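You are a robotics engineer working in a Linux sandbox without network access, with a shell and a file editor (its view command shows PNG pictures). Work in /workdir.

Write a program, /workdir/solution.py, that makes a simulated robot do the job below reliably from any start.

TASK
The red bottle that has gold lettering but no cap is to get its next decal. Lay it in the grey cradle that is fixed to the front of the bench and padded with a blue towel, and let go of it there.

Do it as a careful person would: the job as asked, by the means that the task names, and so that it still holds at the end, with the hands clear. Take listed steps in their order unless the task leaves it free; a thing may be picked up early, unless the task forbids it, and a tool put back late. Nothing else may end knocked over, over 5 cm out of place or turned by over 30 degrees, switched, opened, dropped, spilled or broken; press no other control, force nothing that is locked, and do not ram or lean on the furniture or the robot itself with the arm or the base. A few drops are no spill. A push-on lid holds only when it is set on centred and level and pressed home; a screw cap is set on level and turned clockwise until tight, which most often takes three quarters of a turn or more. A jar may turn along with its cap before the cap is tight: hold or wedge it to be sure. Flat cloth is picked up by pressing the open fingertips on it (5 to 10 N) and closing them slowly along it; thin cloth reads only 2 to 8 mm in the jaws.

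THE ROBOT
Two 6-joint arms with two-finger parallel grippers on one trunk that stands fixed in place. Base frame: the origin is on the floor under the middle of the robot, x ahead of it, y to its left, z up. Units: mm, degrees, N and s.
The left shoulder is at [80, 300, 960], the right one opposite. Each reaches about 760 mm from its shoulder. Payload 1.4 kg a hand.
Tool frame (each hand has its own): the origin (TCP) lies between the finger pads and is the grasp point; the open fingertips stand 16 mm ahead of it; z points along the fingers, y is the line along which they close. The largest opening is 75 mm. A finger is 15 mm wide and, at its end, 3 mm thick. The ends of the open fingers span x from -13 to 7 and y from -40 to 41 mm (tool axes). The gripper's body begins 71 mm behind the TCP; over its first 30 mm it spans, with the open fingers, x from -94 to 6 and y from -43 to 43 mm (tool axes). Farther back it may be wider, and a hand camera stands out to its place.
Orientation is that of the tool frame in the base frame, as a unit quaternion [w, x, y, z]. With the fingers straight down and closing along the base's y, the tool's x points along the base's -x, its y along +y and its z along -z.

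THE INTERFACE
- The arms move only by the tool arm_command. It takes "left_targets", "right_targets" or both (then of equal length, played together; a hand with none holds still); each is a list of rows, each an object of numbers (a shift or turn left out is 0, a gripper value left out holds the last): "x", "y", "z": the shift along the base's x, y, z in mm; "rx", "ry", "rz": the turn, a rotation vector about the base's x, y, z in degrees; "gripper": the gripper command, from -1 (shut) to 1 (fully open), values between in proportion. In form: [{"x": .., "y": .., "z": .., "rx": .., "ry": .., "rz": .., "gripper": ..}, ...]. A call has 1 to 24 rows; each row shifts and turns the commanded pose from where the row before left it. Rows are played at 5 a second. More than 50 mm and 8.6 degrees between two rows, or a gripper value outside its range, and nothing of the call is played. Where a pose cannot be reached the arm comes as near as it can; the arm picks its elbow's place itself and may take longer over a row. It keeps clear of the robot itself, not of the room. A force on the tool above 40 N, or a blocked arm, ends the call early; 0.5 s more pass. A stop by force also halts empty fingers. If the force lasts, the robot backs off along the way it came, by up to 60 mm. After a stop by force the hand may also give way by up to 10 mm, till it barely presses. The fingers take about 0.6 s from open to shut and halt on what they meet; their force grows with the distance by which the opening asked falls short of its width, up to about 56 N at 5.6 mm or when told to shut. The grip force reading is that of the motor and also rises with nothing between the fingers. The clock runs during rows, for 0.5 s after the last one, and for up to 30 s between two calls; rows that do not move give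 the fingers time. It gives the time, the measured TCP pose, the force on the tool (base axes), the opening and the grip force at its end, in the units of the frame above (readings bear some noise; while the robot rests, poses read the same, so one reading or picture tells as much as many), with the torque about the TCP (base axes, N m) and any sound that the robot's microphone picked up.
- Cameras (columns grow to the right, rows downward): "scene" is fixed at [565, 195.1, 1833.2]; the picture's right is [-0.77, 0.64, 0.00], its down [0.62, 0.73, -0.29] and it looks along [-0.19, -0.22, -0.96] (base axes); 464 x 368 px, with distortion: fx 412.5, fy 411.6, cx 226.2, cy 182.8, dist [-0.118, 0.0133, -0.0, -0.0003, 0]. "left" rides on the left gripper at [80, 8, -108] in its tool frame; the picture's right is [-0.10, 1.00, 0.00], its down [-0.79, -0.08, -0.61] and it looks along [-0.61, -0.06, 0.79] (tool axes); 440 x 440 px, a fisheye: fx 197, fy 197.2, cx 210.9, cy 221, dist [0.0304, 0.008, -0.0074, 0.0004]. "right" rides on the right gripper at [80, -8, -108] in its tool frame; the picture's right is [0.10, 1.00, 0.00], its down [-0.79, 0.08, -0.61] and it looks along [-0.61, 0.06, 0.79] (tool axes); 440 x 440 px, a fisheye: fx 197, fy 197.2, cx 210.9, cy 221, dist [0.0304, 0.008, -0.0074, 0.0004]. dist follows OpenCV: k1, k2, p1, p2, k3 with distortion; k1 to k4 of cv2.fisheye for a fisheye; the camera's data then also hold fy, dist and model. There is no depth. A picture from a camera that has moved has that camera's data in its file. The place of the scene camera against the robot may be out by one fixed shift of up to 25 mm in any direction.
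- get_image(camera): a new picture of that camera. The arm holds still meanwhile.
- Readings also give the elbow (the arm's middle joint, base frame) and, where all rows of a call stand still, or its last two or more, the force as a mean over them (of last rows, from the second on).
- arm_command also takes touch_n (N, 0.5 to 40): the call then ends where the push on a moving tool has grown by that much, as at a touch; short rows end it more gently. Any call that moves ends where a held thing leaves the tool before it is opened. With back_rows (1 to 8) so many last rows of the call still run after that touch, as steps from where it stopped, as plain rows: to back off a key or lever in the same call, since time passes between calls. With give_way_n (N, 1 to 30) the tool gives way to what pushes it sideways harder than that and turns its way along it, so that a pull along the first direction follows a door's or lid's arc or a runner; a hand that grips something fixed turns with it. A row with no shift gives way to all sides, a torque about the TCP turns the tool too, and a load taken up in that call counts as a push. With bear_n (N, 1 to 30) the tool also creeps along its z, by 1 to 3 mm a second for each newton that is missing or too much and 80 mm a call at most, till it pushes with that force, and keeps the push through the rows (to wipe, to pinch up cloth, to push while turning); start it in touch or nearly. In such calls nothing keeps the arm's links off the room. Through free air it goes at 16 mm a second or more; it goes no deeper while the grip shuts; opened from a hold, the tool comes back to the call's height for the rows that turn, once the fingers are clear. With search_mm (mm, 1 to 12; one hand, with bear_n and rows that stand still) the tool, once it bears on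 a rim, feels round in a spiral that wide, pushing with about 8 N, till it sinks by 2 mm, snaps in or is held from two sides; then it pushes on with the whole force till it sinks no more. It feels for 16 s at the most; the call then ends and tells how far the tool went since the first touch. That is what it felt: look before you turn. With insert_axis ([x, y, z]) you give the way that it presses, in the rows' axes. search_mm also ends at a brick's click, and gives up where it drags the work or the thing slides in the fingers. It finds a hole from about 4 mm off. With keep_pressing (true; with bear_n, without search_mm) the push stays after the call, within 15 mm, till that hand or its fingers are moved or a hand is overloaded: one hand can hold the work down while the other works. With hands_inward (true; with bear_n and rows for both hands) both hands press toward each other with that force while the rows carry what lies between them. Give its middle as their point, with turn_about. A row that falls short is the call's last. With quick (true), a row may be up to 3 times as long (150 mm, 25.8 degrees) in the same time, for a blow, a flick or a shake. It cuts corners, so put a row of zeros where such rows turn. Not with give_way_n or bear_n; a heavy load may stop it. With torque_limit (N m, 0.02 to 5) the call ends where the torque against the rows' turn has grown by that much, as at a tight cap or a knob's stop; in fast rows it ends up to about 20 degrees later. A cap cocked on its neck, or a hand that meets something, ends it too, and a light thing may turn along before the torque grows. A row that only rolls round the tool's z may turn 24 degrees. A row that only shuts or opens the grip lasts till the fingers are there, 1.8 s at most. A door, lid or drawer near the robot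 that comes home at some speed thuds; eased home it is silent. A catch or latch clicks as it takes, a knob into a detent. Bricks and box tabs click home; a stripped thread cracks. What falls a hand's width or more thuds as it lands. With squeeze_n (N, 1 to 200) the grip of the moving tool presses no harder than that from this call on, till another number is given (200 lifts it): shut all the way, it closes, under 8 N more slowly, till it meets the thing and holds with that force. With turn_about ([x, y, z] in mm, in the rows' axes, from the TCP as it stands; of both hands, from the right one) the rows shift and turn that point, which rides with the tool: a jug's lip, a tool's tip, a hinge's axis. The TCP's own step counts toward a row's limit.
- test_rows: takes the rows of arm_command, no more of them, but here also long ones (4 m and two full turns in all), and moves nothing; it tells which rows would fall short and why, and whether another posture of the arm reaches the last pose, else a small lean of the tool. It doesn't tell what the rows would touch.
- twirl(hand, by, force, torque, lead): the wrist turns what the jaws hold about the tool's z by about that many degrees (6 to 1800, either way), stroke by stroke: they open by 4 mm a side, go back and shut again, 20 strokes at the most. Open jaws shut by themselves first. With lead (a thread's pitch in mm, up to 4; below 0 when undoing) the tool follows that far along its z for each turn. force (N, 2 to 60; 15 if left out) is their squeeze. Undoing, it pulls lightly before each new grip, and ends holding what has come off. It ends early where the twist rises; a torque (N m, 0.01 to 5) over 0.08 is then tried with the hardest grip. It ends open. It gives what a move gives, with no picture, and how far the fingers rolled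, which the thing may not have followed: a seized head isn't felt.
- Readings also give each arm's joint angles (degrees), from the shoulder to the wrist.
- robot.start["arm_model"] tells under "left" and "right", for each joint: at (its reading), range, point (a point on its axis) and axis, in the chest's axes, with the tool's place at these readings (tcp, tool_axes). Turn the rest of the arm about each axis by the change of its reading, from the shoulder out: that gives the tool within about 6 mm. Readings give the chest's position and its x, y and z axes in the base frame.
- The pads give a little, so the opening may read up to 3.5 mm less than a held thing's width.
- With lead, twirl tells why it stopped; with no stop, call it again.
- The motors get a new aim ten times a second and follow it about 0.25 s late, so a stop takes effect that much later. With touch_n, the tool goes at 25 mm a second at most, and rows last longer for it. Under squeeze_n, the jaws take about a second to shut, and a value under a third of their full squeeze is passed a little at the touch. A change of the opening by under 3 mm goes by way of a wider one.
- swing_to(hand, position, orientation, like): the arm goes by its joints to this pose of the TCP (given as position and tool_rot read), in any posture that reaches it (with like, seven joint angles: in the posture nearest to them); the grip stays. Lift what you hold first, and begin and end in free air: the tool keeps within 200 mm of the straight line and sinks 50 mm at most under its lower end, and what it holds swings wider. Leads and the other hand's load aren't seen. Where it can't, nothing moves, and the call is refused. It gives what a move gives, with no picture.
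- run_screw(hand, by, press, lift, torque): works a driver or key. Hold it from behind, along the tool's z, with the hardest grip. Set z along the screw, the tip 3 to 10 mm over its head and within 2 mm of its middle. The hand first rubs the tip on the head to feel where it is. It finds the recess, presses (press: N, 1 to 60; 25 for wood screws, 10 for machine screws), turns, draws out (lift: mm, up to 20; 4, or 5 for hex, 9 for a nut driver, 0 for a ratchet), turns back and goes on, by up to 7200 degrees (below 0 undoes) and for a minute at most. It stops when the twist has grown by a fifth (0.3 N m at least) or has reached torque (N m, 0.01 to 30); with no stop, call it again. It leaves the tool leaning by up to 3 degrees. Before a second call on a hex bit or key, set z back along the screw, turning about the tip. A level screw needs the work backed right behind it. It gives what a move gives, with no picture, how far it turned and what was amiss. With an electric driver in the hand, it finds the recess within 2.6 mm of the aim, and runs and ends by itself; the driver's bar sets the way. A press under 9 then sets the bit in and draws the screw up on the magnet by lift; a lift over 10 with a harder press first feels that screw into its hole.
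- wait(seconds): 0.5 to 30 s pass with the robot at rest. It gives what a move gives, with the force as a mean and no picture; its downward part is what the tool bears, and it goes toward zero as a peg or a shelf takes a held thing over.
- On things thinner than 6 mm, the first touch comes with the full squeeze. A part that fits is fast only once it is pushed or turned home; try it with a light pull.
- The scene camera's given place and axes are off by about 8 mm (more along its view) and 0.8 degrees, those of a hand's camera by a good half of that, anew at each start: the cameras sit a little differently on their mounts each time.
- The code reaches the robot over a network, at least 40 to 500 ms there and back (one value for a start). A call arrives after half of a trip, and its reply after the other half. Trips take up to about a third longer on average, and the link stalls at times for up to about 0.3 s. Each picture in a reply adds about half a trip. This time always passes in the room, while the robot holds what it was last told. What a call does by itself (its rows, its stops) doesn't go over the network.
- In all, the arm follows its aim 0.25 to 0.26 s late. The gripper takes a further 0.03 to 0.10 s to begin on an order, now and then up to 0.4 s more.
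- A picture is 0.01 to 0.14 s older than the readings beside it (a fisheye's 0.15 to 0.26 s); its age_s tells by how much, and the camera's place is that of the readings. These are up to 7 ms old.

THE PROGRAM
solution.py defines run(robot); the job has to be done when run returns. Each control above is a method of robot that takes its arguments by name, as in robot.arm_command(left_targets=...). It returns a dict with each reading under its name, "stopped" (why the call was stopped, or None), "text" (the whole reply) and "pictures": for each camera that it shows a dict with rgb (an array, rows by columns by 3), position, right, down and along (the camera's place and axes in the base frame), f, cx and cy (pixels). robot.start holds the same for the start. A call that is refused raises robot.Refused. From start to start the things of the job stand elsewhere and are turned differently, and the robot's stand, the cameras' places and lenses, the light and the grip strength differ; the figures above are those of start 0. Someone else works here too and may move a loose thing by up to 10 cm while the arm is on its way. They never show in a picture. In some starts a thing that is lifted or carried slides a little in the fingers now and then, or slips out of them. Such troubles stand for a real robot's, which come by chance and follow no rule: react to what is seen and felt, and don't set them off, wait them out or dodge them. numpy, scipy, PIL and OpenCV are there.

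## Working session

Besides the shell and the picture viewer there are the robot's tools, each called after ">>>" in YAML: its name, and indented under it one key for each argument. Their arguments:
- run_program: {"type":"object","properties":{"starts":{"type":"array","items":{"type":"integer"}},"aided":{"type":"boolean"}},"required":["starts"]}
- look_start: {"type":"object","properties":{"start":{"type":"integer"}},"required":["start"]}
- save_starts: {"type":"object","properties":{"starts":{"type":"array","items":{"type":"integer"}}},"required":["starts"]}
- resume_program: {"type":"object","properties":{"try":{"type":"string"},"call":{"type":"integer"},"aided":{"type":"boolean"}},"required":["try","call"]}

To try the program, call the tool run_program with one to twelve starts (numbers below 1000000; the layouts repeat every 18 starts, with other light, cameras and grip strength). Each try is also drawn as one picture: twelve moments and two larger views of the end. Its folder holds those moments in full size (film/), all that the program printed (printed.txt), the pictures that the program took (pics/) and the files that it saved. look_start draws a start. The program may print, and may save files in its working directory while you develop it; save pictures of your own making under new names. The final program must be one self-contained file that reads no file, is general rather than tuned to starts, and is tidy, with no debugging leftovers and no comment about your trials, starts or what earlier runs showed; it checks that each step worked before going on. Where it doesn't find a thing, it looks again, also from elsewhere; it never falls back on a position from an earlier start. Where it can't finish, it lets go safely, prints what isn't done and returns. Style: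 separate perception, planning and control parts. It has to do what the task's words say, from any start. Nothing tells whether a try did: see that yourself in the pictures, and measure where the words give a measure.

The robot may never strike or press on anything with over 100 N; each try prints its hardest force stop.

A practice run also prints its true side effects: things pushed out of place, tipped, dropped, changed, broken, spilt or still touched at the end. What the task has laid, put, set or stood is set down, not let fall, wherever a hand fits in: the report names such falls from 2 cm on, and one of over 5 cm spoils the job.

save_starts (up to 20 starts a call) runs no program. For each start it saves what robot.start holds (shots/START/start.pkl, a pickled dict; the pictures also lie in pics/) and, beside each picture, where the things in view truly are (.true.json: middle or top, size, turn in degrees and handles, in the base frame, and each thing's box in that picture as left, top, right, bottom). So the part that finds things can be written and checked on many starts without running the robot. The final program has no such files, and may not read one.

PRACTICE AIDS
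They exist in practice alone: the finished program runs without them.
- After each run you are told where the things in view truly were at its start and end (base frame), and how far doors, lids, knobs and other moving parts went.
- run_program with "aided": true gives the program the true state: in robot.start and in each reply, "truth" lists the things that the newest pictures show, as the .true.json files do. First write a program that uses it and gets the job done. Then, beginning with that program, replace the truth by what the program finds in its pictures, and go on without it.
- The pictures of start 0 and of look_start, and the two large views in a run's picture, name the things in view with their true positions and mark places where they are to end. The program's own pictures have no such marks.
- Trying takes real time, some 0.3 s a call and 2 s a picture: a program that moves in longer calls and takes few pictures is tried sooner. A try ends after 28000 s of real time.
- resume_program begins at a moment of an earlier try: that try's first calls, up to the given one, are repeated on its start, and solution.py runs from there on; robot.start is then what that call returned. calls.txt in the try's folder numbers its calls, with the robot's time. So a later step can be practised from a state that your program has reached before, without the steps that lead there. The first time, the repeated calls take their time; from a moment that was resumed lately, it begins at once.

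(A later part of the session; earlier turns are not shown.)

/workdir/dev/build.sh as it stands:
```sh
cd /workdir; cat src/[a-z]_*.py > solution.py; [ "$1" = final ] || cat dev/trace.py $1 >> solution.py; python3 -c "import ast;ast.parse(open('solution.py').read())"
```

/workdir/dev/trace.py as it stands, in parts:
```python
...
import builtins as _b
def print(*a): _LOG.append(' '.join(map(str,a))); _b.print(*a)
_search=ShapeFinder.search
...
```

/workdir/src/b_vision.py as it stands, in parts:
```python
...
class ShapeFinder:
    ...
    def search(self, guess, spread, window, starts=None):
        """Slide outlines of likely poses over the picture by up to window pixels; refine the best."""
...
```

>>> run_program:
  starts: [1,2,4,9,10,13]
  aided: true

```text
start 1: the program ran to its end; ended at 81 s after 54 calls; force stops 0; side effects: none; picture: runs/009_start1/film.png
truly, at the start (base frame, mm): decorated bottle middle [550.0, 247.0, 982.0], turned 14.0 degrees; bottle cradle top [475.0, -106.0, 912.0], turned -90.0 degrees; gold stripe decal middle [391.0, -292.0, 880.0], its own corners [[391.0, -187.0, 880.0], [384.0, -398.0, 880.0], [391.0, -398.0, 880.0], [398.0, -187.0, 880.0]], 100% lying open; small rubber squeegee middle [427.0, -227.0, 883.0], turned -180.0 degrees; blue towel middle [405.0, -97.0, 914.0], its own corners [[453.0, -33.0, 905.0], [455.0, -162.0, 914.0], [452.0, -154.0, 923.0], [445.0, -25.0, 911.0]], 51% lying open; band decal sheet middle [566.0, -339.0, 923.0], its own corners [[449.0, -233.0, 922.0], [433.0, -422.0, 923.0], [682.0, -444.0, 923.0], [698.0, -255.0, 923.0]], 100% lying open; band decal sheet middle [566.0, -346.0, 922.0], its own corners [[444.0, -248.0, 922.0], [439.0, -438.0, 923.0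], [688.0, -444.0, 923.0], [693.0, -254.0, 923.0]], 100% lying open; beige tub middle [578.0, -383.0, 899.0], turned -90.0 degrees; black tray middle [608.0, -356.0, 917.0], turned -90.0 degrees; large rubber squeegee middle [549.0, 99.0, 883.0], turned -76.0 degrees; bottle swab middle [556.0, 399.0, 886.0], turned 15.0 degrees; sponge middle [440.0, 600.0, 896.0]; drinking flask middle [575.0, 515.0, 989.0], turned -90.0 degrees; seal decal middle [648.0, -184.0, 936.0], its own corners [[625.0, -178.0, 937.0], [642.0, -207.0, 936.0], [671.0, -190.0, 937.0], [654.0, -161.0, 936.0]], 100% lying open; stripe decal sheet middle [675.0, -358.0, 922.0], its own corners [[589.0, -250.0, 922.0], [601.0, -475.0, 922.0], [761.0, -466.0, 922.0], [749.0, -242.0, 922.0]], 100% lying open; pink tub middle [690.0, -177.0, 906.0], turned -101.0 degrees
truly, at the end (base frame, mm): decorated bottle middle [486.0, -107.0, 971.0], turned -31.0 degrees; bottle cradle top [475.0, -106.0, 912.0], turned -90.0 degrees; blue towel middle [405.0, -97.0, 914.0], its own corners [[454.0, -34.0, 905.0], [455.0, -162.0, 914.0], [452.0, -156.0, 923.0], [445.0, -26.0, 913.0]], 51% lying open; small rubber squeegee middle [427.0, -227.0, 883.0], turned -180.0 degrees; gold stripe decal middle [391.0, -292.0, 880.0], its own corners [[391.0, -187.0, 880.0], [384.0, -398.0, 880.0], [391.0, -398.0, 880.0], [398.0, -187.0, 880.0]], 100% lying open; large rubber squeegee middle [549.0, 99.0, 883.0], turned -76.0 degrees; band decal middle [647.0, -60.0, 936.0], its own corners [[627.0, 28.0, 937.0], [631.0, -148.0, 937.0], [667.0, -147.0, 937.0], [663.0, 28.0, 937.0]], 100% lying open; seal decal middle [648.0, -184.0, 936.0], its own corners [[625.0, -178.0, 937.0], [642.0, -207.0, 936.0], [671.0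, -190.0, 937.0], [654.0, -161.0, 936.0]], 100% lying open; band decal sheet middle [566.0, -339.0, 923.0], its own corners [[449.0, -233.0, 922.0], [433.0, -422.0, 923.0], [682.0, -444.0, 923.0], [698.0, -255.0, 923.0]], 100% lying open; band decal sheet middle [566.0, -346.0, 922.0], its own corners [[444.0, -248.0, 922.0], [439.0, -438.0, 923.0], [688.0, -444.0, 923.0], [693.0, -254.0, 923.0]], 100% lying open; name decal middle [695.0, -10.0, 936.0], its own corners [[676.0, -54.0, 936.0], [708.0, -56.0, 937.0], [714.0, 34.0, 936.0], [682.0, 36.0, 936.0]], 100% lying open; seal decal middle [702.0, -105.0, 936.0], its own corners [[690.0, -84.0, 937.0], [681.0, -117.0, 937.0], [714.0, -126.0, 936.0], [723.0, -93.0, 936.0]], 100% lying open; black tray middle [608.0, -356.0, 917.0], turned -90.0 degrees; pink tub middle [690.0, -177.0, 906.0], turned -101.0 degrees; beige tub middle [578.0, -383.0, 899.0], turned -90.0 degrees; seal decal middle [700.0, -160.0, 936.0], its own corners [[680.0, -146.0, 936.0], [686.0, -180.0, 936.0], [720.0, -174.0, 937.0], [714.0, -140.0, 936.0]], 100% lying open
[array([575., 247., 880.])]
gold 0.00952304
miss (48, 30) [[1.3, 1.0, 0.0], [1.4, 0.9, -0.3]]
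miss (35, 8) [[0.5, -2.1, -1.4], [0.4, -1.8, -0.9]]
miss (14, 4) [[2.7, -3.8, -0.4], [1.6, 2.3, 3.4]]
down [[0.4, 0.3, 0.9], [0.1, -5.4, 1.6]]
open [[0.7, -1.7, -0.9], [0.1, -7.3, 0.8]]
free [[0.5, 2.3, 0.3], [0.1, -7.7, 0.8]]

start 2: the program ran to its end; ended at 96 s after 55 calls; force stops 0; side effects: none; picture: runs/009_start2/film.png
truly, at the start (base frame, mm): decorated bottle middle [660.0, 251.0, 982.0], turned -46.0 degrees; bottle cradle top [525.0, -56.0, 912.0], turned -90.0 degrees; gold stripe decal middle [441.0, -242.0, 880.0], its own corners [[441.0, -137.0, 880.0], [434.0, -348.0, 880.0], [441.0, -348.0, 880.0], [448.0, -137.0, 880.0]], 100% lying open; small rubber squeegee middle [477.0, -177.0, 883.0], turned -180.0 degrees; blue towel middle [455.0, -47.0, 914.0], its own corners [[503.0, 17.0, 905.0], [505.0, -112.0, 914.0], [502.0, -104.0, 923.0], [495.0, 25.0, 911.0]], 51% lying open; band decal sheet middle [616.0, -289.0, 923.0], its own corners [[499.0, -183.0, 922.0], [483.0, -372.0, 923.0], [732.0, -394.0, 923.0], [748.0, -205.0, 923.0]], 100% lying open; band decal sheet middle [616.0, -296.0, 922.0], its own corners [[494.0, -198.0, 922.0], [489.0, -388.0, 923.0], [738.0, -394.0, 923.0], [743.0, -204.0, 923.0]], 100% lying open; beige tub middle [628.0, -333.0, 899.0], turned -90.0 degrees; large rubber squeegee middle [599.0, 149.0, 883.0], turned -76.0 degrees; black tray middle [658.0, -306.0, 917.0], turned -90.0 degrees; bottle swab middle [606.0, 449.0, 886.0], turned 15.0 degrees; sponge middle [490.0, 650.0, 896.0]; wipe sachet middle [669.0, 506.0, 882.0]; stripe decal sheet middle [725.0, -308.0, 922.0], its own corners [[639.0, -200.0, 922.0], [651.0, -425.0, 922.0], [811.0, -416.0, 922.0], [799.0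, -192.0, 922.0]], 100% lying open; drinking flask middle [625.0, 565.0, 989.0], turned -90.0 degrees; seal decal middle [698.0, -134.0, 936.0], its own corners [[675.0, -128.0, 937.0], [692.0, -157.0, 936.0], [721.0, -140.0, 937.0], [704.0, -111.0, 936.0]], 100% lying open
truly, at the end (base frame, mm): decorated bottle middle [531.0, -55.0, 970.0], turned -86.0 degrees; bottle cradle top [525.0, -56.0, 912.0], turned -90.0 degrees; blue towel middle [455.0, -47.0, 914.0], its own corners [[504.0, 16.0, 905.0], [505.0, -112.0, 914.0], [502.0, -105.0, 923.0], [495.0, 24.0, 912.0]], 51% lying open; small rubber squeegee middle [477.0, -177.0, 883.0], turned -180.0 degrees; gold stripe decal middle [441.0, -242.0, 880.0], its own corners [[441.0, -137.0, 880.0], [434.0, -348.0, 880.0], [441.0, -348.0, 880.0], [448.0, -137.0, 880.0]], 100% lying open; large rubber squeegee middle [599.0, 149.0, 883.0], turned -76.0 degrees; band decal middle [697.0, -10.0, 936.0], its own corners [[677.0, 78.0, 937.0], [681.0, -98.0, 937.0], [717.0, -97.0, 937.0], [713.0, 78.0, 937.0]], 100% lying open; seal decal middle [698.0, -134.0, 936.0], its own corners [[675.0, -128.0, 937.0], [692.0, -157.0, 936.0], [721.0, -140.0, 937.0], [704.0, -111.0, 936.0]], 100% lying open; band decal sheet middle [616.0, -289.0, 923.0], its own corners [[499.0, -183.0, 922.0], [483.0, -372.0, 923.0], [732.0, -394.0, 923.0], [748.0, -205.0, 923.0]], 100% lying open; band decal sheet middle [616.0, -296.0, 922.0], its own corners [[494.0, -198.0, 922.0], [489.0, -388.0, 923.0], [738.0, -394.0, 923.0], [743.0, -204.0, 923.0]], 100% lying open; name decal middle [745.0, 40.0, 936.0], its own corners [[726.0, -4.0, 936.0], [758.0, -6.0, 937.0], [764.0, 84.0, 936.0], [732.0, 86.0, 936.0]], 100% lying open; black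 tray middle [658.0, -306.0, 917.0], turned -90.0 degrees; pink tub middle [740.0, -127.0, 906.0], turned -101.0 degrees; beige tub middle [628.0, -333.0, 899.0], turned -90.0 degrees; seal decal middle [752.0, -55.0, 936.0], its own corners [[740.0, -34.0, 937.0], [731.0, -67.0, 937.0], [764.0, -76.0, 936.0], [773.0, -43.0, 936.0]], 100% lying open; seal decal middle [750.0, -110.0, 936.0], its own corners [[730.0, -96.0, 936.0], [736.0, -130.0, 936.0], [770.0, -124.0, 937.0], [764.0, -90.0, 936.0]], 100% lying open
[array([678., 264., 880.])]
gold 0.08616574
miss (48, 30) [[-0.1, -2.9, 1.3], [0.2, -3.8, -0.2]]
miss (35, 8) [[-1.2, 3.2, 0.6], [-1.2, 0.0, 0.4]]
miss (14, 4) [[-3.3, 3.8, -1.6], [-4.4, 2.7, 2.6]]
down [[-3.8, -2.7, -2.3], [-5.3, -3.8, 2.1]]
open [[-4.1, -3.1, -1.5], [-5.0, -6.5, 1.2]]
free [[-4.3, -1.2, -1.8], [-5.5, -5.5, 1.9]]

start 4: the program ran to its end; ended at 88 s after 55 calls; force stops 0; side effects: none; picture: runs/009_start4/film.png
truly, at the start (base frame, mm): decorated bottle middle [496.0, 242.0, 982.0], turned 163.0 degrees; bottle cradle top [425.0, -106.0, 912.0], turned -90.0 degrees; gold stripe decal middle [341.0, -292.0, 880.0], its own corners [[341.0, -187.0, 880.0], [334.0, -398.0, 880.0], [341.0, -398.0, 880.0], [348.0, -187.0, 880.0]], 100% lying open; drinking flask middle [525.0, 515.0, 989.0], turned -90.0 degrees; bottle swab middle [506.0, 399.0, 886.0], turned 15.0 degrees; lid middle [525.0, 515.0, 1090.0], turned -90.0 degrees; small rubber squeegee middle [377.0, -227.0, 883.0], turned -180.0 degrees; large rubber squeegee middle [499.0, 99.0, 883.0], turned -76.0 degrees; band decal sheet middle [516.0, -346.0, 922.0], its own corners [[394.0, -248.0, 922.0], [389.0, -438.0, 923.0], [638.0,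 -444.0, 923.0], [643.0, -254.0, 923.0]], 100% lying open; band decal sheet middle [516.0, -339.0, 923.0], its own corners [[399.0, -233.0, 922.0], [383.0, -422.0, 923.0], [632.0, -444.0, 923.0], [648.0, -255.0, 923.0]], 100% lying open; beige tub middle [528.0, -383.0, 899.0], turned -90.0 degrees; sponge middle [390.0, 600.0, 896.0]; wipe sachet middle [569.0, 456.0, 882.0]; black tray middle [558.0, -356.0, 917.0], turned -90.0 degrees; blue towel middle [355.0, -97.0, 914.0], its own corners [[403.0, -33.0, 905.0], [405.0, -162.0, 914.0], [402.0, -154.0, 923.0], [395.0, -25.0, 911.0]], 51% lying open; stripe decal sheet middle [625.0, -358.0, 922.0], its own corners [[539.0, -250.0, 922.0], [551.0, -475.0, 922.0], [711.0, -466.0, 922.0], [699.0, -242.0, 922.0]], 100% lying open
truly, at the end (base frame, mm): decorated bottle middle [433.0, -104.0, 971.0], turned 107.0 degrees; bottle cradle top [425.0, -106.0, 912.0], turned -90.0 degrees; blue towel middle [355.0, -97.0, 914.0], its own corners [[404.0, -34.0, 905.0], [405.0, -162.0, 914.0], [403.0, -156.0, 923.0], [395.0, -26.0, 913.0]], 51% lying open; small rubber squeegee middle [377.0, -227.0, 883.0], turned -180.0 degrees; gold stripe decal middle [341.0, -292.0, 880.0], its own corners [[341.0, -187.0, 880.0], [334.0, -398.0, 880.0], [341.0, -398.0, 880.0], [348.0, -187.0, 880.0]], 100% lying open; large rubber squeegee middle [499.0, 99.0, 883.0], turned -76.0 degrees; seal decal middle [598.0, -184.0, 936.0], its own corners [[575.0, -178.0, 937.0], [592.0, -207.0, 936.0], [621.0, -190.0, 937.0], [604.0, -161.0, 936.0]], 100% lying open; band decal sheet middle [516.0, -339.0, 923.0], its own corners [[399.0, -233.0, 922.0], [383.0, -422.0, 923.0], [632.0, -444.0, 923.0], [648.0, -255.0, 923.0]], 100%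 lying open; band decal middle [597.0, -60.0, 936.0], its own corners [[577.0, 28.0, 937.0], [581.0, -148.0, 937.0], [617.0, -147.0, 937.0], [613.0, 28.0, 937.0]], 100% lying open; band decal sheet middle [516.0, -346.0, 922.0], its own corners [[394.0, -248.0, 922.0], [389.0, -438.0, 923.0], [638.0, -444.0, 923.0], [643.0, -254.0, 923.0]], 100% lying open; name decal middle [645.0, -10.0, 936.0], its own corners [[626.0, -54.0, 936.0], [658.0, -56.0, 937.0], [664.0, 34.0, 936.0], [632.0, 36.0, 936.0]], 100% lying open; black tray middle [558.0, -356.0, 917.0], turned -90.0 degrees; pink tub middle [640.0, -177.0, 906.0], turned -101.0 degrees; beige tub middle [528.0, -383.0, 899.0], turned -90.0 degrees; seal decal middle [650.0, -160.0, 936.0], its own corners [[630.0, -146.0, 936.0], [636.0, -180.0, 936.0], [670.0, -174.0, 937.0], [664.0, -140.0, 936.0]], 100% lying open; seal decal middle [652.0, -105.0, 936.0], its own corners [[640.0, -84.0, 937.0], [631.0, -117.0, 937.0], [664.0, -126.0, 936.0], [673.0, -93.0, 936.0]], 100% lying open
[array([495., 267., 880.])]
gold 0.002811224
miss (48, 30) [[2.0, 2.1, -0.0], [1.8, -0.2, 0.9]]
miss (35, 8) [[0.3, 4.2, -1.5], [0.0, 1.6, 0.3]]
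miss (14, 4) [[-0.1, 0.5, -0.4], [-0.2, -2.2, 0.1]]
down [[-2.1, -0.1, -0.3], [-1.7, -8.5, -2.0]]
open [[-1.9, 2.1, -2.5], [-2.1, -7.7, -2.5]]
free [[-2.3, 2.3, -2.4], [-2.5, -7.7, -2.8]]

start 9: the program ran to its end; ended at 104 s after 70 calls; force stops 0; side effects: none; picture: runs/009_start9/film.png
truly, at the start (base frame, mm): decorated bottle middle [661.0, 304.0, 982.0], turned 96.0 degrees; bottle cradle top [525.0, -6.0, 912.0], turned -90.0 degrees; gold stripe decal middle [441.0, -192.0, 880.0], its own corners [[441.0, -87.0, 880.0], [434.0, -298.0, 880.0], [441.0, -298.0, 880.0], [448.0, -87.0, 880.0]], 100% lying open; small rubber squeegee middle [477.0, -127.0, 883.0], turned -180.0 degrees; large rubber squeegee middle [599.0, 199.0, 883.0], turned -76.0 degrees; band decal sheet middle [616.0, -246.0, 922.0], its own corners [[494.0, -148.0, 922.0], [489.0, -338.0, 923.0], [738.0, -344.0, 923.0], [743.0, -154.0, 923.0]], 100% lying open; band decal sheet middle [616.0, -239.0, 923.0], its own corners [[499.0, -133.0, 922.0], [483.0, -322.0, 923.0], [732.0, -344.0, 923.0], [748.0, -155.0, 923.0]], 100% lying open; beige tub middle [628.0, -283.0, 899.0], turned -90.0 degrees; blue towel middle [455.0, 3.0, 914.0], its own corners [[503.0, 67.0, 905.0], [505.0, -62.0, 914.0], [502.0, -54.0, 923.0], [495.0, 75.0, 911.0]], 51% lying open; black tray middle [658.0, -256.0, 917.0], turned -90.0 degrees; bottle swab middle [606.0, 499.0, 886.0], turned 15.0 degrees; stripe decal sheet middle [725.0, -258.0, 922.0], its own corners [[639.0, -150.0, 922.0], [651.0, -375.0, 922.0], [811.0, -366.0, 922.0], [799.0, -142.0, 922.0]], 100% lying open; sponge middle [490.0, 700.0, 896.0]; wipe sachet middle [669.0, 556.0, 882.0]
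truly, at the end (base frame, mm): decorated bottle middle [528.0, -3.0, 970.0], turned 83.0 degrees; bottle cradle top [525.0, -6.0, 912.0], turned -90.0 degrees; blue towel middle [455.0, 3.0, 914.0], its own corners [[504.0, 66.0, 905.0], [505.0, -62.0, 913.0], [503.0, -55.0, 923.0], [494.0, 74.0, 912.0]], 51% lying open; small rubber squeegee middle [477.0, -127.0, 883.0], turned -180.0 degrees; gold stripe decal middle [441.0, -192.0, 880.0], its own corners [[441.0, -87.0, 880.0], [434.0, -298.0, 880.0], [441.0, -298.0, 880.0], [448.0, -87.0, 880.0]], 100% lying open; large rubber squeegee middle [599.0, 199.0, 883.0], turned -76.0 degrees; band decal middle [697.0, 40.0, 936.0], its own corners [[677.0, 128.0, 937.0], [681.0, -48.0, 937.0], [717.0, -47.0, 937.0], [713.0, 128.0, 937.0]], 100% lying open; seal decal middle [698.0, -84.0, 936.0], its own corners [[675.0, -78.0, 937.0], [692.0, -107.0, 936.0], [721.0, -90.0, 937.0], [704.0, -61.0, 936.0]], 100% lying open; band decal sheet middle [616.0, -239.0, 923.0], its own corners [[499.0, -133.0, 922.0], [483.0, -322.0, 923.0], [732.0, -344.0, 923.0], [748.0, -155.0, 923.0]], 100% lying open; band decal sheet middle [616.0, -246.0, 922.0], its own corners [[494.0, -148.0, 922.0], [489.0, -338.0, 923.0], [738.0, -344.0, 923.0], [743.0, -154.0, 923.0]], 100% lying open; name decal middle [745.0, 90.0, 936.0], its own corners [[726.0, 46.0, 936.0], [758.0, 44.0, 937.0], [764.0, 134.0, 936.0], [732.0, 136.0, 936.0]], 100% lying open; black tray middle [658.0, -256.0, 917.0], turned -90.0 degrees; pink tub middle [740.0, -77.0, 906.0], turned -101.0 degrees; seal decal middle [752.0, -5.0, 936.0], its own corners [[740.0, 16.0, 937.0], [731.0, -17.0, 937.0], [764.0, -26.0, 936.0], [773.0, 7.0, 936.0]], 100% lying open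; beige tub middle [628.0, -283.0, 899.0], turned -90.0 degrees; seal decal middle [750.0, -60.0, 936.0], its own corners [[730.0, -46.0, 936.0], [736.0, -80.0, 936.0], [770.0, -74.0, 937.0], [764.0, -40.0, 936.0]], 100% lying open
[array([661., 309., 880.])]
gold 0.018422859
miss (48, 30) [[0.7, 13.7, -0.5], [-0.4, 8.5, 3.8]]
miss (48, 30) [[2.5, -6.3, -1.7], [2.5, -2.0, -2.1]]
miss (35, 8) [[5.1, -3.7, 0.5], [5.4, 3.0, -1.9]]
miss (35, 8) [[0.6, 3.8, -0.5], [0.3, -0.2, 0.6]]
miss (14, 4) [[-0.4, 5.1, 1.7], [-0.3, -4.2, 0.5]]
down [[-3.8, 5.4, -3.1], [-5.0, -8.7, -1.4]]
open [[-3.7, 4.6, -5.1], [-5.7, -6.8, -0.1]]
free [[-6.1, 4.9, -3.9], [-6.5, -10.3, -4.6]]

start 10: the program ran to its end; ended at 89 s after 59 calls; force stops 0; side effects: none; picture: runs/009_start10/film.png
truly, at the start (base frame, mm): decorated bottle middle [412.0, 217.0, 982.0], turned 155.0 degrees; bottle cradle top [475.0, -106.0, 912.0], turned -90.0 degrees; gold stripe decal middle [391.0, -292.0, 880.0], its own corners [[391.0, -187.0, 880.0], [384.0, -398.0, 880.0], [391.0, -398.0, 880.0], [398.0, -187.0, 880.0]], 100% lying open; small rubber squeegee middle [427.0, -227.0, 883.0], turned -180.0 degrees; blue towel middle [405.0, -97.0, 914.0], its own corners [[453.0, -33.0, 905.0], [455.0, -162.0, 914.0], [452.0, -154.0, 923.0], [445.0, -25.0, 911.0]], 51% lying open; band decal sheet middle [566.0, -339.0, 923.0], its own corners [[449.0, -233.0, 922.0], [433.0, -422.0, 923.0], [682.0, -444.0, 923.0], [698.0, -255.0, 923.0]], 100% lying open; band decal sheet middle [566.0, -346.0, 922.0], its own corners [[444.0, -248.0, 922.0], [439.0, -438.0, 923.0], [688.0, -444.0, 923.0], [693.0, -254.0, 923.0]], 100% lying open; sponge middle [440.0, 600.0, 896.0]; beige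 tub middle [578.0, -383.0, 899.0], turned -90.0 degrees; black tray middle [608.0, -356.0, 917.0], turned -90.0 degrees; bottle swab middle [556.0, 399.0, 886.0], turned 15.0 degrees; drinking flask middle [575.0, 515.0, 989.0], turned -90.0 degrees; seal decal middle [648.0, -184.0, 936.0], its own corners [[625.0, -178.0, 937.0], [642.0, -207.0, 936.0], [671.0, -190.0, 937.0], [654.0, -161.0, 936.0]], 100% lying open; large rubber squeegee middle [549.0, 99.0, 883.0], turned -76.0 degrees; stripe decal sheet middle [675.0, -358.0, 922.0], its own corners [[589.0, -250.0, 922.0], [601.0, -475.0, 922.0], [761.0, -466.0, 922.0], [749.0, -242.0, 922.0]], 100% lying open; pink tub middle [690.0, -177.0, 906.0], turned -101.0 degrees
truly, at the end (base frame, mm): decorated bottle middle [485.0, -107.0, 971.0], turned 107.0 degrees; bottle cradle top [475.0, -106.0, 912.0], turned -90.0 degrees; blue towel middle [405.0, -98.0, 914.0], its own corners [[454.0, -34.0, 905.0], [455.0, -162.0, 914.0], [451.0, -158.0, 924.0], [447.0, -28.0, 915.0]], 50% lying open; small rubber squeegee middle [427.0, -227.0, 883.0], turned -180.0 degrees; gold stripe decal middle [391.0, -292.0, 880.0], its own corners [[391.0, -187.0, 880.0], [384.0, -398.0, 880.0], [391.0, -398.0, 880.0], [398.0, -187.0, 880.0]], 100% lying open; large rubber squeegee middle [549.0, 99.0, 883.0], turned -76.0 degrees; band decal middle [647.0, -60.0, 936.0], its own corners [[627.0, 28.0, 937.0], [631.0, -148.0, 937.0], [667.0, -147.0, 937.0], [663.0, 28.0, 937.0]], 100% lying open; band decal sheet middle [566.0, -339.0, 923.0], its own corners [[449.0, -233.0, 922.0], [433.0, -422.0, 923.0], [682.0, -444.0, 923.0], [698.0, -255.0, 923.0]], 100% lying open; seal decal middle [648.0, -184.0, 936.0], its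 own corners [[625.0, -178.0, 937.0], [642.0, -207.0, 936.0], [671.0, -190.0, 937.0], [654.0, -161.0, 936.0]], 100% lying open; band decal sheet middle [566.0, -346.0, 922.0], its own corners [[444.0, -248.0, 922.0], [439.0, -438.0, 923.0], [688.0, -444.0, 923.0], [693.0, -254.0, 923.0]], 100% lying open; name decal middle [695.0, -10.0, 936.0], its own corners [[676.0, -54.0, 936.0], [708.0, -56.0, 937.0], [714.0, 34.0, 936.0], [682.0, 36.0, 936.0]], 100% lying open; black tray middle [608.0, -356.0, 917.0], turned -90.0 degrees; beige tub middle [578.0, -383.0, 899.0], turned -90.0 degrees; pink tub middle [690.0, -177.0, 906.0], turned -101.0 degrees; seal decal middle [700.0, -160.0, 936.0], its own corners [[680.0, -146.0, 936.0], [686.0, -180.0, 936.0], [720.0, -174.0, 937.0], [714.0, -140.0, 936.0]], 100% lying open; seal decal middle [702.0, -105.0, 936.0], its own corners [[690.0, -84.0, 937.0], [681.0, -117.0, 937.0], [714.0, -126.0, 936.0], [723.0, -93.0, 936.0]], 100% lying open
[array([414., 206., 880.])]
gold 0.012530743
miss (48, 30) [[-0.7, 8.8, -0.6], [-0.8, -3.2, -2.0]]
miss (35, 8) [[-0.9, 5.2, 0.8], [-0.7, 2.8, -0.3]]
miss (35, 8) [[0.3, -0.2, -0.3], [0.2, 0.4, 0.8]]
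miss (14, 4) [[-1.2, -3.6, -2.7], [-2.0, -3.2, 0.4]]
down [[-0.5, 0.2, 1.6], [-0.4, -4.7, 1.1]]
open [[-0.2, -0.3, -2.0], [-0.1, -9.5, -2.9]]
free [[-0.2, 2.1, -0.6], [0.0, -10.4, -2.9]]

start 13: the program ran to its end; ended at 103 s after 70 calls; force stops 0; side effects: none; picture: runs/009_start13/film.png
truly, at the start (base frame, mm): decorated bottle middle [547.0, 242.0, 982.0], turned 2.0 degrees; bottle cradle top [575.0, -56.0, 912.0], turned -90.0 degrees; gold stripe decal middle [491.0, -242.0, 880.0], its own corners [[491.0, -137.0, 880.0], [484.0, -348.0, 880.0], [491.0, -348.0, 880.0], [498.0, -137.0, 880.0]], 100% lying open; small rubber squeegee middle [527.0, -177.0, 883.0], turned -180.0 degrees; band decal sheet middle [666.0, -289.0, 923.0], its own corners [[549.0, -183.0, 922.0], [533.0, -372.0, 923.0], [782.0, -394.0, 923.0], [798.0, -205.0, 923.0]], 100% lying open; band decal sheet middle [666.0, -296.0, 922.0], its own corners [[544.0, -198.0, 922.0], [539.0, -388.0, 923.0], [788.0, -394.0, 923.0], [793.0, -204.0, 923.0]], 100% lying open; blue towel middle [505.0, -47.0, 914.0], its own corners [[553.0, 17.0, 905.0], [555.0, -112.0, 914.0], [552.0, -104.0, 923.0], [545.0, 25.0, 911.0]], 51% lying open; beige tub middle [678.0, -333.0, 899.0], turned -90.0 degrees; black tray middle [708.0, -306.0, 917.0], turned -90.0 degrees; large rubber squeegee middle [649.0, 149.0, 883.0], turned -76.0 degrees; stripe decal sheet middle [775.0, -308.0, 922.0], its own corners [[689.0, -200.0, 922.0], [701.0, -425.0, 922.0], [861.0, -416.0, 922.0], [849.0, -192.0, 922.0]], 100% lying open; seal decal middle [748.0, -134.0, 936.0], its own corners [[725.0, -128.0, 937.0], [742.0, -157.0, 936.0], [771.0, -140.0, 937.0], [754.0, -111.0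, 936.0]], 100% lying open; sponge middle [540.0, 650.0, 896.0]; pink tub middle [790.0, -127.0, 906.0], turned -101.0 degrees; bottle swab middle [656.0, 449.0, 886.0], turned 15.0 degrees; seal decal middle [800.0, -110.0, 936.0], its own corners [[780.0, -96.0, 936.0], [786.0, -130.0, 936.0], [820.0, -124.0, 937.0], [814.0, -90.0, 936.0]], 100% lying open
truly, at the end (base frame, mm): decorated bottle middle [586.0, -57.0, 971.0], turned -51.0 degrees; bottle cradle top [575.0, -56.0, 912.0], turned -90.0 degrees; blue towel middle [505.0, -48.0, 914.0], its own corners [[554.0, 16.0, 905.0], [555.0, -112.0, 914.0], [552.0, -106.0, 923.0], [545.0, 23.0, 913.0]], 51% lying open; small rubber squeegee middle [527.0, -177.0, 883.0], turned -180.0 degrees; gold stripe decal middle [491.0, -242.0, 880.0], its own corners [[491.0, -137.0, 880.0], [484.0, -348.0, 880.0], [491.0, -348.0, 880.0], [498.0, -137.0, 880.0]], 100% lying open; large rubber squeegee middle [649.0, 149.0, 883.0], turned -76.0 degrees; band decal middle [747.0, -10.0, 936.0], its own corners [[727.0, 78.0, 937.0], [731.0, -98.0, 937.0], [767.0, -97.0, 937.0], [763.0, 78.0, 937.0]], 100% lying open; seal decal middle [748.0, -134.0, 936.0], its own corners [[725.0, -128.0, 937.0], [742.0, -157.0, 936.0], [771.0, -140.0, 937.0], [754.0, -111.0, 936.0]], 100% lying open; band decal sheet middle [666.0, -289.0, 923.0], its own corners [[549.0, -183.0, 922.0], [533.0, -372.0, 923.0], [782.0, -394.0, 923.0], [798.0, -205.0, 923.0]], 100% lying open; band decal sheet middle [666.0, -296.0, 922.0], its own corners [[544.0, -198.0, 922.0], [539.0, -388.0, 923.0], [788.0, -394.0, 923.0], [793.0, -204.0, 923.0]], 100% lying open; name decal middle [795.0, 40.0, 936.0], its own corners [[776.0, -4.0, 936.0],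 [808.0, -6.0, 937.0], [814.0, 84.0, 936.0], [782.0, 86.0, 936.0]], 100% lying open; black tray middle [708.0, -306.0, 917.0], turned -90.0 degrees; pink tub middle [790.0, -127.0, 906.0], turned -101.0 degrees; beige tub middle [678.0, -333.0, 899.0], turned -90.0 degrees; seal decal middle [800.0, -110.0, 936.0], its own corners [[780.0, -96.0, 936.0], [786.0, -130.0, 936.0], [820.0, -124.0, 937.0], [814.0, -90.0, 936.0]], 100% lying open; seal decal middle [802.0, -55.0, 936.0], its own corners [[790.0, -34.0, 937.0], [781.0, -67.0, 937.0], [814.0, -76.0, 936.0], [823.0, -43.0, 936.0]], 100% lying open
[array([548., 234., 880.])]
gold 0.007898886
miss (48, 30) [[2.1, -10.7, 1.7], [1.9, -2.3, 1.4]]
miss (48, 30) [[0.1, -1.5, -1.9], [0.4, 0.4, -3.8]]
miss (35, 8) [[-1.8, 5.7, 0.1], [-1.8, -1.4, -0.6]]
miss (35, 8) [[-1.9, 5.5, 1.6], [-1.7, 1.1, -0.1]]
miss (35, 8) [[0.3, 0.2, 0.6], [0.3, -1.4, 0.4]]
miss (14, 4) [[0.8, -3.3, -2.9], [0.8, -4.9, -3.3]]
down [[-0.2, -7.5, -5.1], [-0.6, -9.4, -3.9]]
open [[-0.4, 2.3, -2.3], [-0.7, -7.8, -2.5]]
free [[-0.4, 0.6, -2.5], [-0.8, -6.2, -1.7]]
```

```bash
cd /workdir
cat > dev/summ.py <<'E'
import sys,glob,re
for pre in sys.argv[1:]:
  for d in sorted(glob.glob(f'/workdir/runs/{pre}*')):
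    L=open(d+'/trace.txt').read().split('\n')
    print('==',d.split('/')[-1])
    print('  sup',' '.join(m[0][0]+m[1][1:] for l in L for m in re.findall(r'fit#\d+ (\w+) ([\d.]+)',l)))
    print('  h/alpha',' '.join(f"{float(m[0]):.0f}/{float(m[1]):.0f}" for l in L for m in re.findall(r'\| h ([-\d.]+) .*alpha ([-\d.]+)',l)))
    w=[]
    for l in L:
        m=re.search(r' ([lr]) to .* w ([\d.]+) ([\d.]+)',l)
        if m and float(m[2])<74:
            t=f"{m[1]}{float(m[2]):.0f}"
            if not w or not w[-1].startswith(t): w.append(t+f"({float(m[3]):.0f}N)")
    print('  w',' '.join(w))
    T=[m for l in L for m in re.findall(r'rel \[(.*?)\] tilt (\d+)',l)]
    if T:
        o=[]
        for a,b in T:
            v=[float(x) for x in a.split()]+[float(b)]
            if not o or max(abs(x-y) for x,y in zip(v,o[-1]))>2: o.append(v)
        print('  true',' '.join('(%.0f,%.0f,%.0f|%.0f)'%tuple(v) for v in o))
    for l in L:
        if '!!' in l or 'UNREACH' in l or (l and not l.startswith(('[',' ','miss','down','open','free'))): print('  ',l[:260])
E
python3 dev/summ.py 009
```

```text
== 009_start1
  sup F.93 F.91 B.98 B.96 B.95 B.83 B.79 B.79 B.53 B.61 C.84 B.56 B.54 B.52 B.52 B.54 B.52 B.60
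  h/alpha 273/118 205/107 190/108 192/108 5/75 -4/75 1/76 33/76
  w l26(58N) r71(59N) l26(57N) r71(58N) l26(58N) r71(58N)
  true (75,353,102|0) (70,245,257|16) (30,4,167|69) (10,4,129|77) (8,2,111|79) (11,4,103|73) (11,0,93|71)
   gold 0.00952304
== 009_start10
  sup F.94 F.92 B.99 B.95 B.93 B.94 B.74 B.66 B.71 B.61 B.58 C.80 B.57 B.62 B.60 B.60 B.51 B.45 B.49 B.54
  h/alpha 254/120 209/108 193/107 194/107 195/108 2/76 -4/75 2/76 33/76
  w l26(59N) r71(60N) l26(58N) r71(59N) l26(59N) r71(59N)
  true (-63,323,102|0) (46,232,256|16) (12,-12,158|77) (8,5,129|78) (7,7,112|80) (8,4,112|79) (8,0,100|73) (10,-1,93|71)
   gold 0.012530743
== 009_start13
  sup F.94 F.92 B.00 B.94 B.91 B.88 B.76 B.65 B.81 B.61 B.63 C.79 B.50 B.52 B.52 B.60 B.60 B.56 B.54 B.51 B.47 B.55
  h/alpha 248/121 210/108 193/107 194/107 194/107 6/71 -5/74 3/76 35/75
  w l26(52N) r71(51N) l26(52N) r71(52N) l26(52N) r71(52N)
  true (-28,298,102|0) (-36,232,260|20) (2,-11,165|72) (12,0,134|77) (10,5,130|78) (8,5,114|80) (12,4,103|73) (12,2,95|70) (11,-1,91|72)
   gold 0.007898886
== 009_start2
  sup F.92 F.92 B.98 B.97 B.89 B.88 B.80 B.81 B.64 B.63 C.81 B.60 B.54 B.51 B.51 B.48 B.51 B.62
  h/alpha 259/119 210/108 193/107 193/109 -1/76 -4/76 4/76 35/75
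  w l26(58N) r71(59N) l26(59N) r71(59N) l26(59N) r71(59N)
  true (135,307,102|0) (32,260,246|18) (31,20,149|73) (9,6,131|78) (8,10,114|81) (6,7,101|74) (6,1,91|72)
   gold 0.08616574
== 009_start4
  sup F.93 F.93 B.99 B.98 B.95 B.96 B.81 B.73 B.88 B.70 B.65 C.82 B.54 B.63 B.63 B.56 B.52 B.51 B.55
  h/alpha 262/118 207/108 193/108 191/108 192/108 4/73 -6/75 0/76 33/76
  w l26(57N) r71(57N) l26(57N) r71(57N) l26(56N) r71(55N)
  true (71,348,102|0) (38,264,254|17) (2,22,165|74) (10,7,131|77) (8,5,111|80) (10,3,101|75) (9,-1,92|73) (8,2,91|73)
   gold 0.002811224
== 009_start9
  sup F.93 F.94 B.93 B.96 B.91 B.91 B.92 B.87 B.77 B.77 B.75 B.59 C.78 B.51 B.55 B.51 B.52 B.54 B.52 B.48 B.49 B.51
  h/alpha 274/115 203/107 191/108 192/108 193/107 193/107 -8/77 -5/76 2/76 33/76
  w l26(55N) r71(55N) l26(55N) r71(55N) l26(55N) r70(54N)
  true (136,310,102|0) (33,247,267|16) (15,9,152|78) (7,21,134|77) (9,8,130|79) (10,12,114|83) (6,11,113|82) (7,8,103|77) (5,4,91|74)
   gold 0.018422859
```

```bash
cd /workdir && sed -i "s/def print(\*a): _LOG.append(' '.join(map(str,a))); _b.print(\*a)/def print(*a):\n    _LOG.append(' '.join(map(str,a)))\n    if not _LOG[-1].startswith(('[','miss','down','open','free','gold')): _b.print(*a)/" dev/trace.py && sh dev/build.sh
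```

```text
(no output)
```

>>> run_program:
  starts: [3,5,6,7,8,11,12,14,15,16,17]
  aided: true

```text
start 3: the program ran to its end; ended at 120 s after 64 calls; force stops 0; side effects: none; picture: runs/010_start3/film.png
truly, at the start (base frame, mm): decorated bottle middle [469.0, 299.0, 982.0], turned 174.0 degrees; bottle cradle top [525.0, -6.0, 912.0], turned -90.0 degrees; gold stripe decal middle [441.0, -192.0, 880.0], its own corners [[441.0, -87.0, 880.0], [434.0, -298.0, 880.0], [441.0, -298.0, 880.0], [448.0, -87.0, 880.0]], 100% lying open; small rubber squeegee middle [477.0, -127.0, 883.0], turned -180.0 degrees; sponge middle [490.0, 700.0, 896.0]; band decal sheet middle [616.0, -246.0, 922.0], its own corners [[494.0, -148.0, 922.0], [489.0, -338.0, 923.0], [738.0, -344.0, 923.0], [743.0, -154.0, 923.0]], 100% lying open; band decal sheet middle [616.0, -239.0, 923.0], its own corners [[499.0, -133.0, 922.0], [483.0, -322.0, 923.0], [732.0, -344.0, 923.0], [748.0, -155.0, 923.0]], 100% lying open; beige tub middle [628.0, -283.0, 899.0], turned -90.0 degrees; wad of backing paper middle [447.0, 858.0, 898.0], turned -90.0 degrees; blue towel middle [455.0, 3.0, 914.0], its own corners [[503.0, 67.0, 905.0], [505.0, -62.0, 914.0], [502.0, -54.0, 923.0], [495.0, 75.0, 911.0]], 51% lying open; black tray middle [658.0, -256.0, 917.0], turned -90.0 degrees; wad of backing paper middle [471.0, 928.0, 898.0], turned -90.0 degrees; bottle swab middle [606.0, 499.0, 886.0], turned 15.0 degrees; stripe decal sheet middle [725.0, -258.0, 922.0], its own corners [[639.0, -150.0, 922.0], [651.0, -375.0, 922.0], [811.0, -366.0, 922.0], [799.0, -142.0, 922.0]], 100% lying open
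truly, at the end (base frame, mm): decorated bottle middle [536.0, -5.0, 971.0], turned 113.0 degrees; bottle cradle top [525.0, -6.0, 912.0], turned -90.0 degrees; blue towel middle [455.0, 2.0, 914.0], its own corners [[504.0, 66.0, 905.0], [505.0, -62.0, 914.0], [502.0, -56.0, 923.0], [495.0, 74.0, 913.0]], 51% lying open; small rubber squeegee middle [477.0, -127.0, 883.0], turned -180.0 degrees; gold stripe decal middle [441.0, -192.0, 880.0], its own corners [[441.0, -87.0, 880.0], [434.0, -298.0, 880.0], [441.0, -298.0, 880.0], [448.0, -87.0, 880.0]], 100% lying open; band decal middle [697.0, 40.0, 936.0], its own corners [[677.0, 128.0, 937.0], [681.0, -48.0, 937.0], [717.0, -47.0, 937.0], [713.0, 128.0, 937.0]], 100% lying open; large rubber squeegee middle [599.0, 199.0, 883.0], turned -76.0 degrees; name decal middle [745.0, 90.0, 936.0], its own corners [[726.0, 46.0, 936.0], [758.0, 44.0, 937.0], [764.0, 134.0, 936.0], [732.0, 136.0, 936.0]], 100% lying open; seal decal middle [698.0, -84.0, 936.0], its own corners [[675.0, -78.0, 937.0], [692.0, -107.0, 936.0], [721.0, -90.0, 937.0], [704.0, -61.0, 936.0]], 100% lying open; band decal sheet middle [616.0, -239.0, 923.0], its own corners [[499.0, -133.0, 922.0], [483.0, -322.0, 923.0], [732.0, -344.0, 923.0], [748.0, -155.0, 923.0]], 100% lying open; band decal sheet middle [616.0, -246.0, 922.0], its own corners [[494.0, -148.0, 922.0], [489.0, -338.0, 923.0], [738.0, -344.0, 923.0], [743.0, -154.0, 923.0]], 100% lying open; seal decal middle [752.0, -5.0, 936.0], its own corners [[740.0, 16.0, 937.0], [731.0, -17.0, 937.0], [764.0, -26.0, 936.0], [773.0, 7.0, 936.0]], 100% lying open; white tray liner middle [778.0, 22.0, 937.0], its own corners [[634.0, 157.0, 945.0], [634.0, -113.0, 946.0], [923.0, -113.0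, 936.0], [923.0, 157.0, 936.0]], 100% lying open; grey tub middle [776.0, 66.0, 906.0], turned -90.0 degrees; black tray middle [658.0, -256.0, 917.0], turned -90.0 degrees; pink tub middle [740.0, -77.0, 906.0], turned -101.0 degrees

start 5: the program ran to its end; ended at 86 s after 61 calls; force stops 0; side effects: none; picture: runs/010_start5/film.png
truly, at the start (base frame, mm): decorated bottle middle [620.0, 310.0, 982.0], turned 176.0 degrees; bottle cradle top [525.0, -56.0, 912.0], turned -90.0 degrees; gold stripe decal middle [441.0, -242.0, 880.0], its own corners [[441.0, -137.0, 880.0], [434.0, -348.0, 880.0], [441.0, -348.0, 880.0], [448.0, -137.0, 880.0]], 100% lying open; small rubber squeegee middle [477.0, -177.0, 883.0], turned -180.0 degrees; blue towel middle [455.0, -47.0, 914.0], its own corners [[503.0, 17.0, 905.0], [505.0, -112.0, 914.0], [502.0, -104.0, 923.0], [495.0, 25.0, 911.0]], 51% lying open; band decal sheet middle [616.0, -289.0, 923.0], its own corners [[499.0, -183.0, 922.0], [483.0, -372.0, 923.0], [732.0, -394.0, 923.0], [748.0, -205.0, 923.0]], 100% lying open; band decal sheet middle [616.0, -296.0, 922.0], its own corners [[494.0, -198.0, 922.0], [489.0, -388.0, 923.0], [738.0, -394.0, 923.0], [743.0, -204.0, 923.0]], 100% lying open; beige tub middle [628.0, -333.0, 899.0], turned -90.0 degrees; large rubber squeegee middle [599.0, 149.0, 883.0], turned -76.0 degrees; black tray middle [658.0, -306.0, 917.0], turned -90.0 degrees; bottle swab middle [606.0, 449.0, 886.0], turned 15.0 degrees; sponge middle [490.0, 650.0, 896.0]; wipe sachet middle [669.0, 506.0, 882.0]; stripe decal sheet middle [725.0, -308.0, 922.0], its own corners [[639.0, -200.0, 922.0], [651.0, -425.0, 922.0], [811.0, -416.0, 922.0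], [799.0, -192.0, 922.0]], 100% lying open; drinking flask middle [625.0, 565.0, 989.0], turned -90.0 degrees; seal decal middle [698.0, -134.0, 936.0], its own corners [[675.0, -128.0, 937.0], [692.0, -157.0, 936.0], [721.0, -140.0, 937.0], [704.0, -111.0, 936.0]], 100% lying open
truly, at the end (base frame, mm): decorated bottle middle [532.0, -54.0, 971.0], turned 118.0 degrees; bottle cradle top [525.0, -56.0, 912.0], turned -90.0 degrees; blue towel middle [455.0, -47.0, 914.0], its own corners [[504.0, 16.0, 905.0], [505.0, -112.0, 914.0], [502.0, -105.0, 923.0], [495.0, 24.0, 912.0]], 51% lying open; small rubber squeegee middle [477.0, -177.0, 883.0], turned -180.0 degrees; gold stripe decal middle [441.0, -242.0, 880.0], its own corners [[441.0, -137.0, 880.0], [434.0, -348.0, 880.0], [441.0, -348.0, 880.0], [448.0, -137.0, 880.0]], 100% lying open; large rubber squeegee middle [599.0, 149.0, 883.0], turned -76.0 degrees; seal decal middle [698.0, -134.0, 936.0], its own corners [[675.0, -128.0, 937.0], [692.0, -157.0, 936.0], [721.0, -140.0, 937.0], [704.0, -111.0, 936.0]], 100% lying open; band decal middle [697.0, -10.0, 936.0], its own corners [[677.0, 78.0, 937.0], [681.0, -98.0, 937.0], [717.0, -97.0, 937.0], [713.0, 78.0, 937.0]], 100% lying open; band decal sheet middle [616.0, -289.0, 923.0], its own corners [[499.0, -183.0, 922.0], [483.0, -372.0, 923.0], [732.0, -394.0, 923.0], [748.0, -205.0, 923.0]], 100% lying open; band decal sheet middle [616.0, -296.0, 922.0], its own corners [[494.0, -198.0, 922.0], [489.0, -388.0, 923.0], [738.0, -394.0, 923.0], [743.0, -204.0, 923.0]], 100% lying open; name decal middle [745.0, 40.0, 936.0], its own corners [[726.0, -4.0, 936.0], [758.0, -6.0, 937.0], [764.0, 84.0, 936.0], [732.0, 86.0, 936.0]], 100% lying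 open; pink tub middle [740.0, -127.0, 906.0], turned -101.0 degrees; black tray middle [658.0, -306.0, 917.0], turned -90.0 degrees; seal decal middle [750.0, -110.0, 936.0], its own corners [[730.0, -96.0, 936.0], [736.0, -130.0, 936.0], [770.0, -124.0, 937.0], [764.0, -90.0, 936.0]], 100% lying open; beige tub middle [628.0, -333.0, 899.0], turned -90.0 degrees; seal decal middle [752.0, -55.0, 936.0], its own corners [[740.0, -34.0, 937.0], [731.0, -67.0, 937.0], [764.0, -76.0, 936.0], [773.0, -43.0, 936.0]], 100% lying open

start 6: the program ran to its end; ended at 104 s after 55 calls; force stops 0; side effects: none; picture: runs/010_start6/film.png
truly, at the start (base frame, mm): decorated bottle middle [524.0, 254.0, 982.0], turned -92.0 degrees; bottle cradle top [475.0, -56.0, 912.0], turned -90.0 degrees; gold stripe decal middle [391.0, -242.0, 880.0], its own corners [[391.0, -137.0, 880.0], [384.0, -348.0, 880.0], [391.0, -348.0, 880.0], [398.0, -137.0, 880.0]], 100% lying open; small rubber squeegee middle [427.0, -177.0, 883.0], turned -180.0 degrees; band decal sheet middle [566.0, -289.0, 923.0], its own corners [[449.0, -183.0, 922.0], [433.0, -372.0, 923.0], [682.0, -394.0, 923.0], [698.0, -205.0, 923.0]], 100% lying open; band decal sheet middle [566.0, -296.0, 922.0], its own corners [[444.0, -198.0, 922.0], [439.0, -388.0, 923.0], [688.0, -394.0, 923.0], [693.0, -204.0, 923.0]], 100% lying open; blue towel middle [405.0, -47.0, 914.0], its own corners [[453.0, 17.0, 905.0], [455.0, -112.0, 914.0], [452.0, -104.0, 923.0], [445.0, 25.0, 911.0]], 51% lying open; beige tub middle [578.0, -333.0, 899.0], turned -90.0 degrees; large rubber squeegee middle [549.0, 149.0, 883.0], turned -76.0 degrees; black tray middle [608.0, -306.0, 917.0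], turned -90.0 degrees; bottle swab middle [556.0, 449.0, 886.0], turned 15.0 degrees; stripe decal sheet middle [675.0, -308.0, 922.0], its own corners [[589.0, -200.0, 922.0], [601.0, -425.0, 922.0], [761.0, -416.0, 922.0], [749.0, -192.0, 922.0]], 100% lying open; wipe sachet middle [619.0, 506.0, 882.0]; sponge middle [440.0, 650.0, 896.0]; seal decal middle [648.0, -134.0, 936.0], its own corners [[625.0, -128.0, 937.0], [642.0, -157.0, 936.0], [671.0, -140.0, 937.0], [654.0, -111.0, 936.0]], 100% lying open; drinking flask middle [575.0, 565.0, 989.0], turned -90.0 degrees
truly, at the end (base frame, mm): decorated bottle middle [483.0, -56.0, 971.0], turned -100.0 degrees; bottle cradle top [475.0, -56.0, 912.0], turned -90.0 degrees; blue towel middle [405.0, -47.0, 914.0], its own corners [[454.0, 16.0, 905.0], [455.0, -112.0, 914.0], [452.0, -105.0, 923.0], [444.0, 24.0, 912.0]], 51% lying open; small rubber squeegee middle [427.0, -177.0, 883.0], turned -180.0 degrees; gold stripe decal middle [391.0, -242.0, 880.0], its own corners [[391.0, -137.0, 880.0], [384.0, -348.0, 880.0], [391.0, -348.0, 880.0], [398.0, -137.0, 880.0]], 100% lying open; large rubber squeegee middle [549.0, 149.0, 883.0], turned -76.0 degrees; band decal middle [647.0, -10.0, 936.0], its own corners [[627.0, 78.0, 937.0], [631.0, -98.0, 937.0], [667.0, -97.0, 937.0], [663.0, 78.0, 937.0]], 100% lying open; band decal sheet middle [566.0, -289.0, 923.0], its own corners [[449.0, -183.0, 922.0], [433.0, -372.0, 923.0], [682.0, -394.0, 923.0], [698.0, -205.0, 923.0]], 100% lying open; seal decal middle [648.0, -134.0, 936.0], its own corners [[625.0, -128.0, 937.0], [642.0, -157.0, 936.0], [671.0, -140.0, 937.0], [654.0, -111.0, 936.0]], 100% lying open; band decal sheet middle [566.0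, -296.0, 922.0], its own corners [[444.0, -198.0, 922.0], [439.0, -388.0, 923.0], [688.0, -394.0, 923.0], [693.0, -204.0, 923.0]], 100% lying open; name decal middle [695.0, 40.0, 936.0], its own corners [[676.0, -4.0, 936.0], [708.0, -6.0, 937.0], [714.0, 84.0, 936.0], [682.0, 86.0, 936.0]], 100% lying open; black tray middle [608.0, -306.0, 917.0], turned -90.0 degrees; beige tub middle [578.0, -333.0, 899.0], turned -90.0 degrees; pink tub middle [690.0, -127.0, 906.0], turned -101.0 degrees; seal decal middle [700.0, -110.0, 936.0], its own corners [[680.0, -96.0, 936.0], [686.0, -130.0, 936.0], [720.0, -124.0, 937.0], [714.0, -90.0, 936.0]], 100% lying open; seal decal middle [702.0, -55.0, 936.0], its own corners [[690.0, -34.0, 937.0], [681.0, -67.0, 937.0], [714.0, -76.0, 936.0], [723.0, -43.0, 936.0]], 100% lying open

start 7: the program ran to its end; ended at 58 s after 41 calls; force stops 0; side effects: work bottle is still touched; picture: runs/010_start7/film.png
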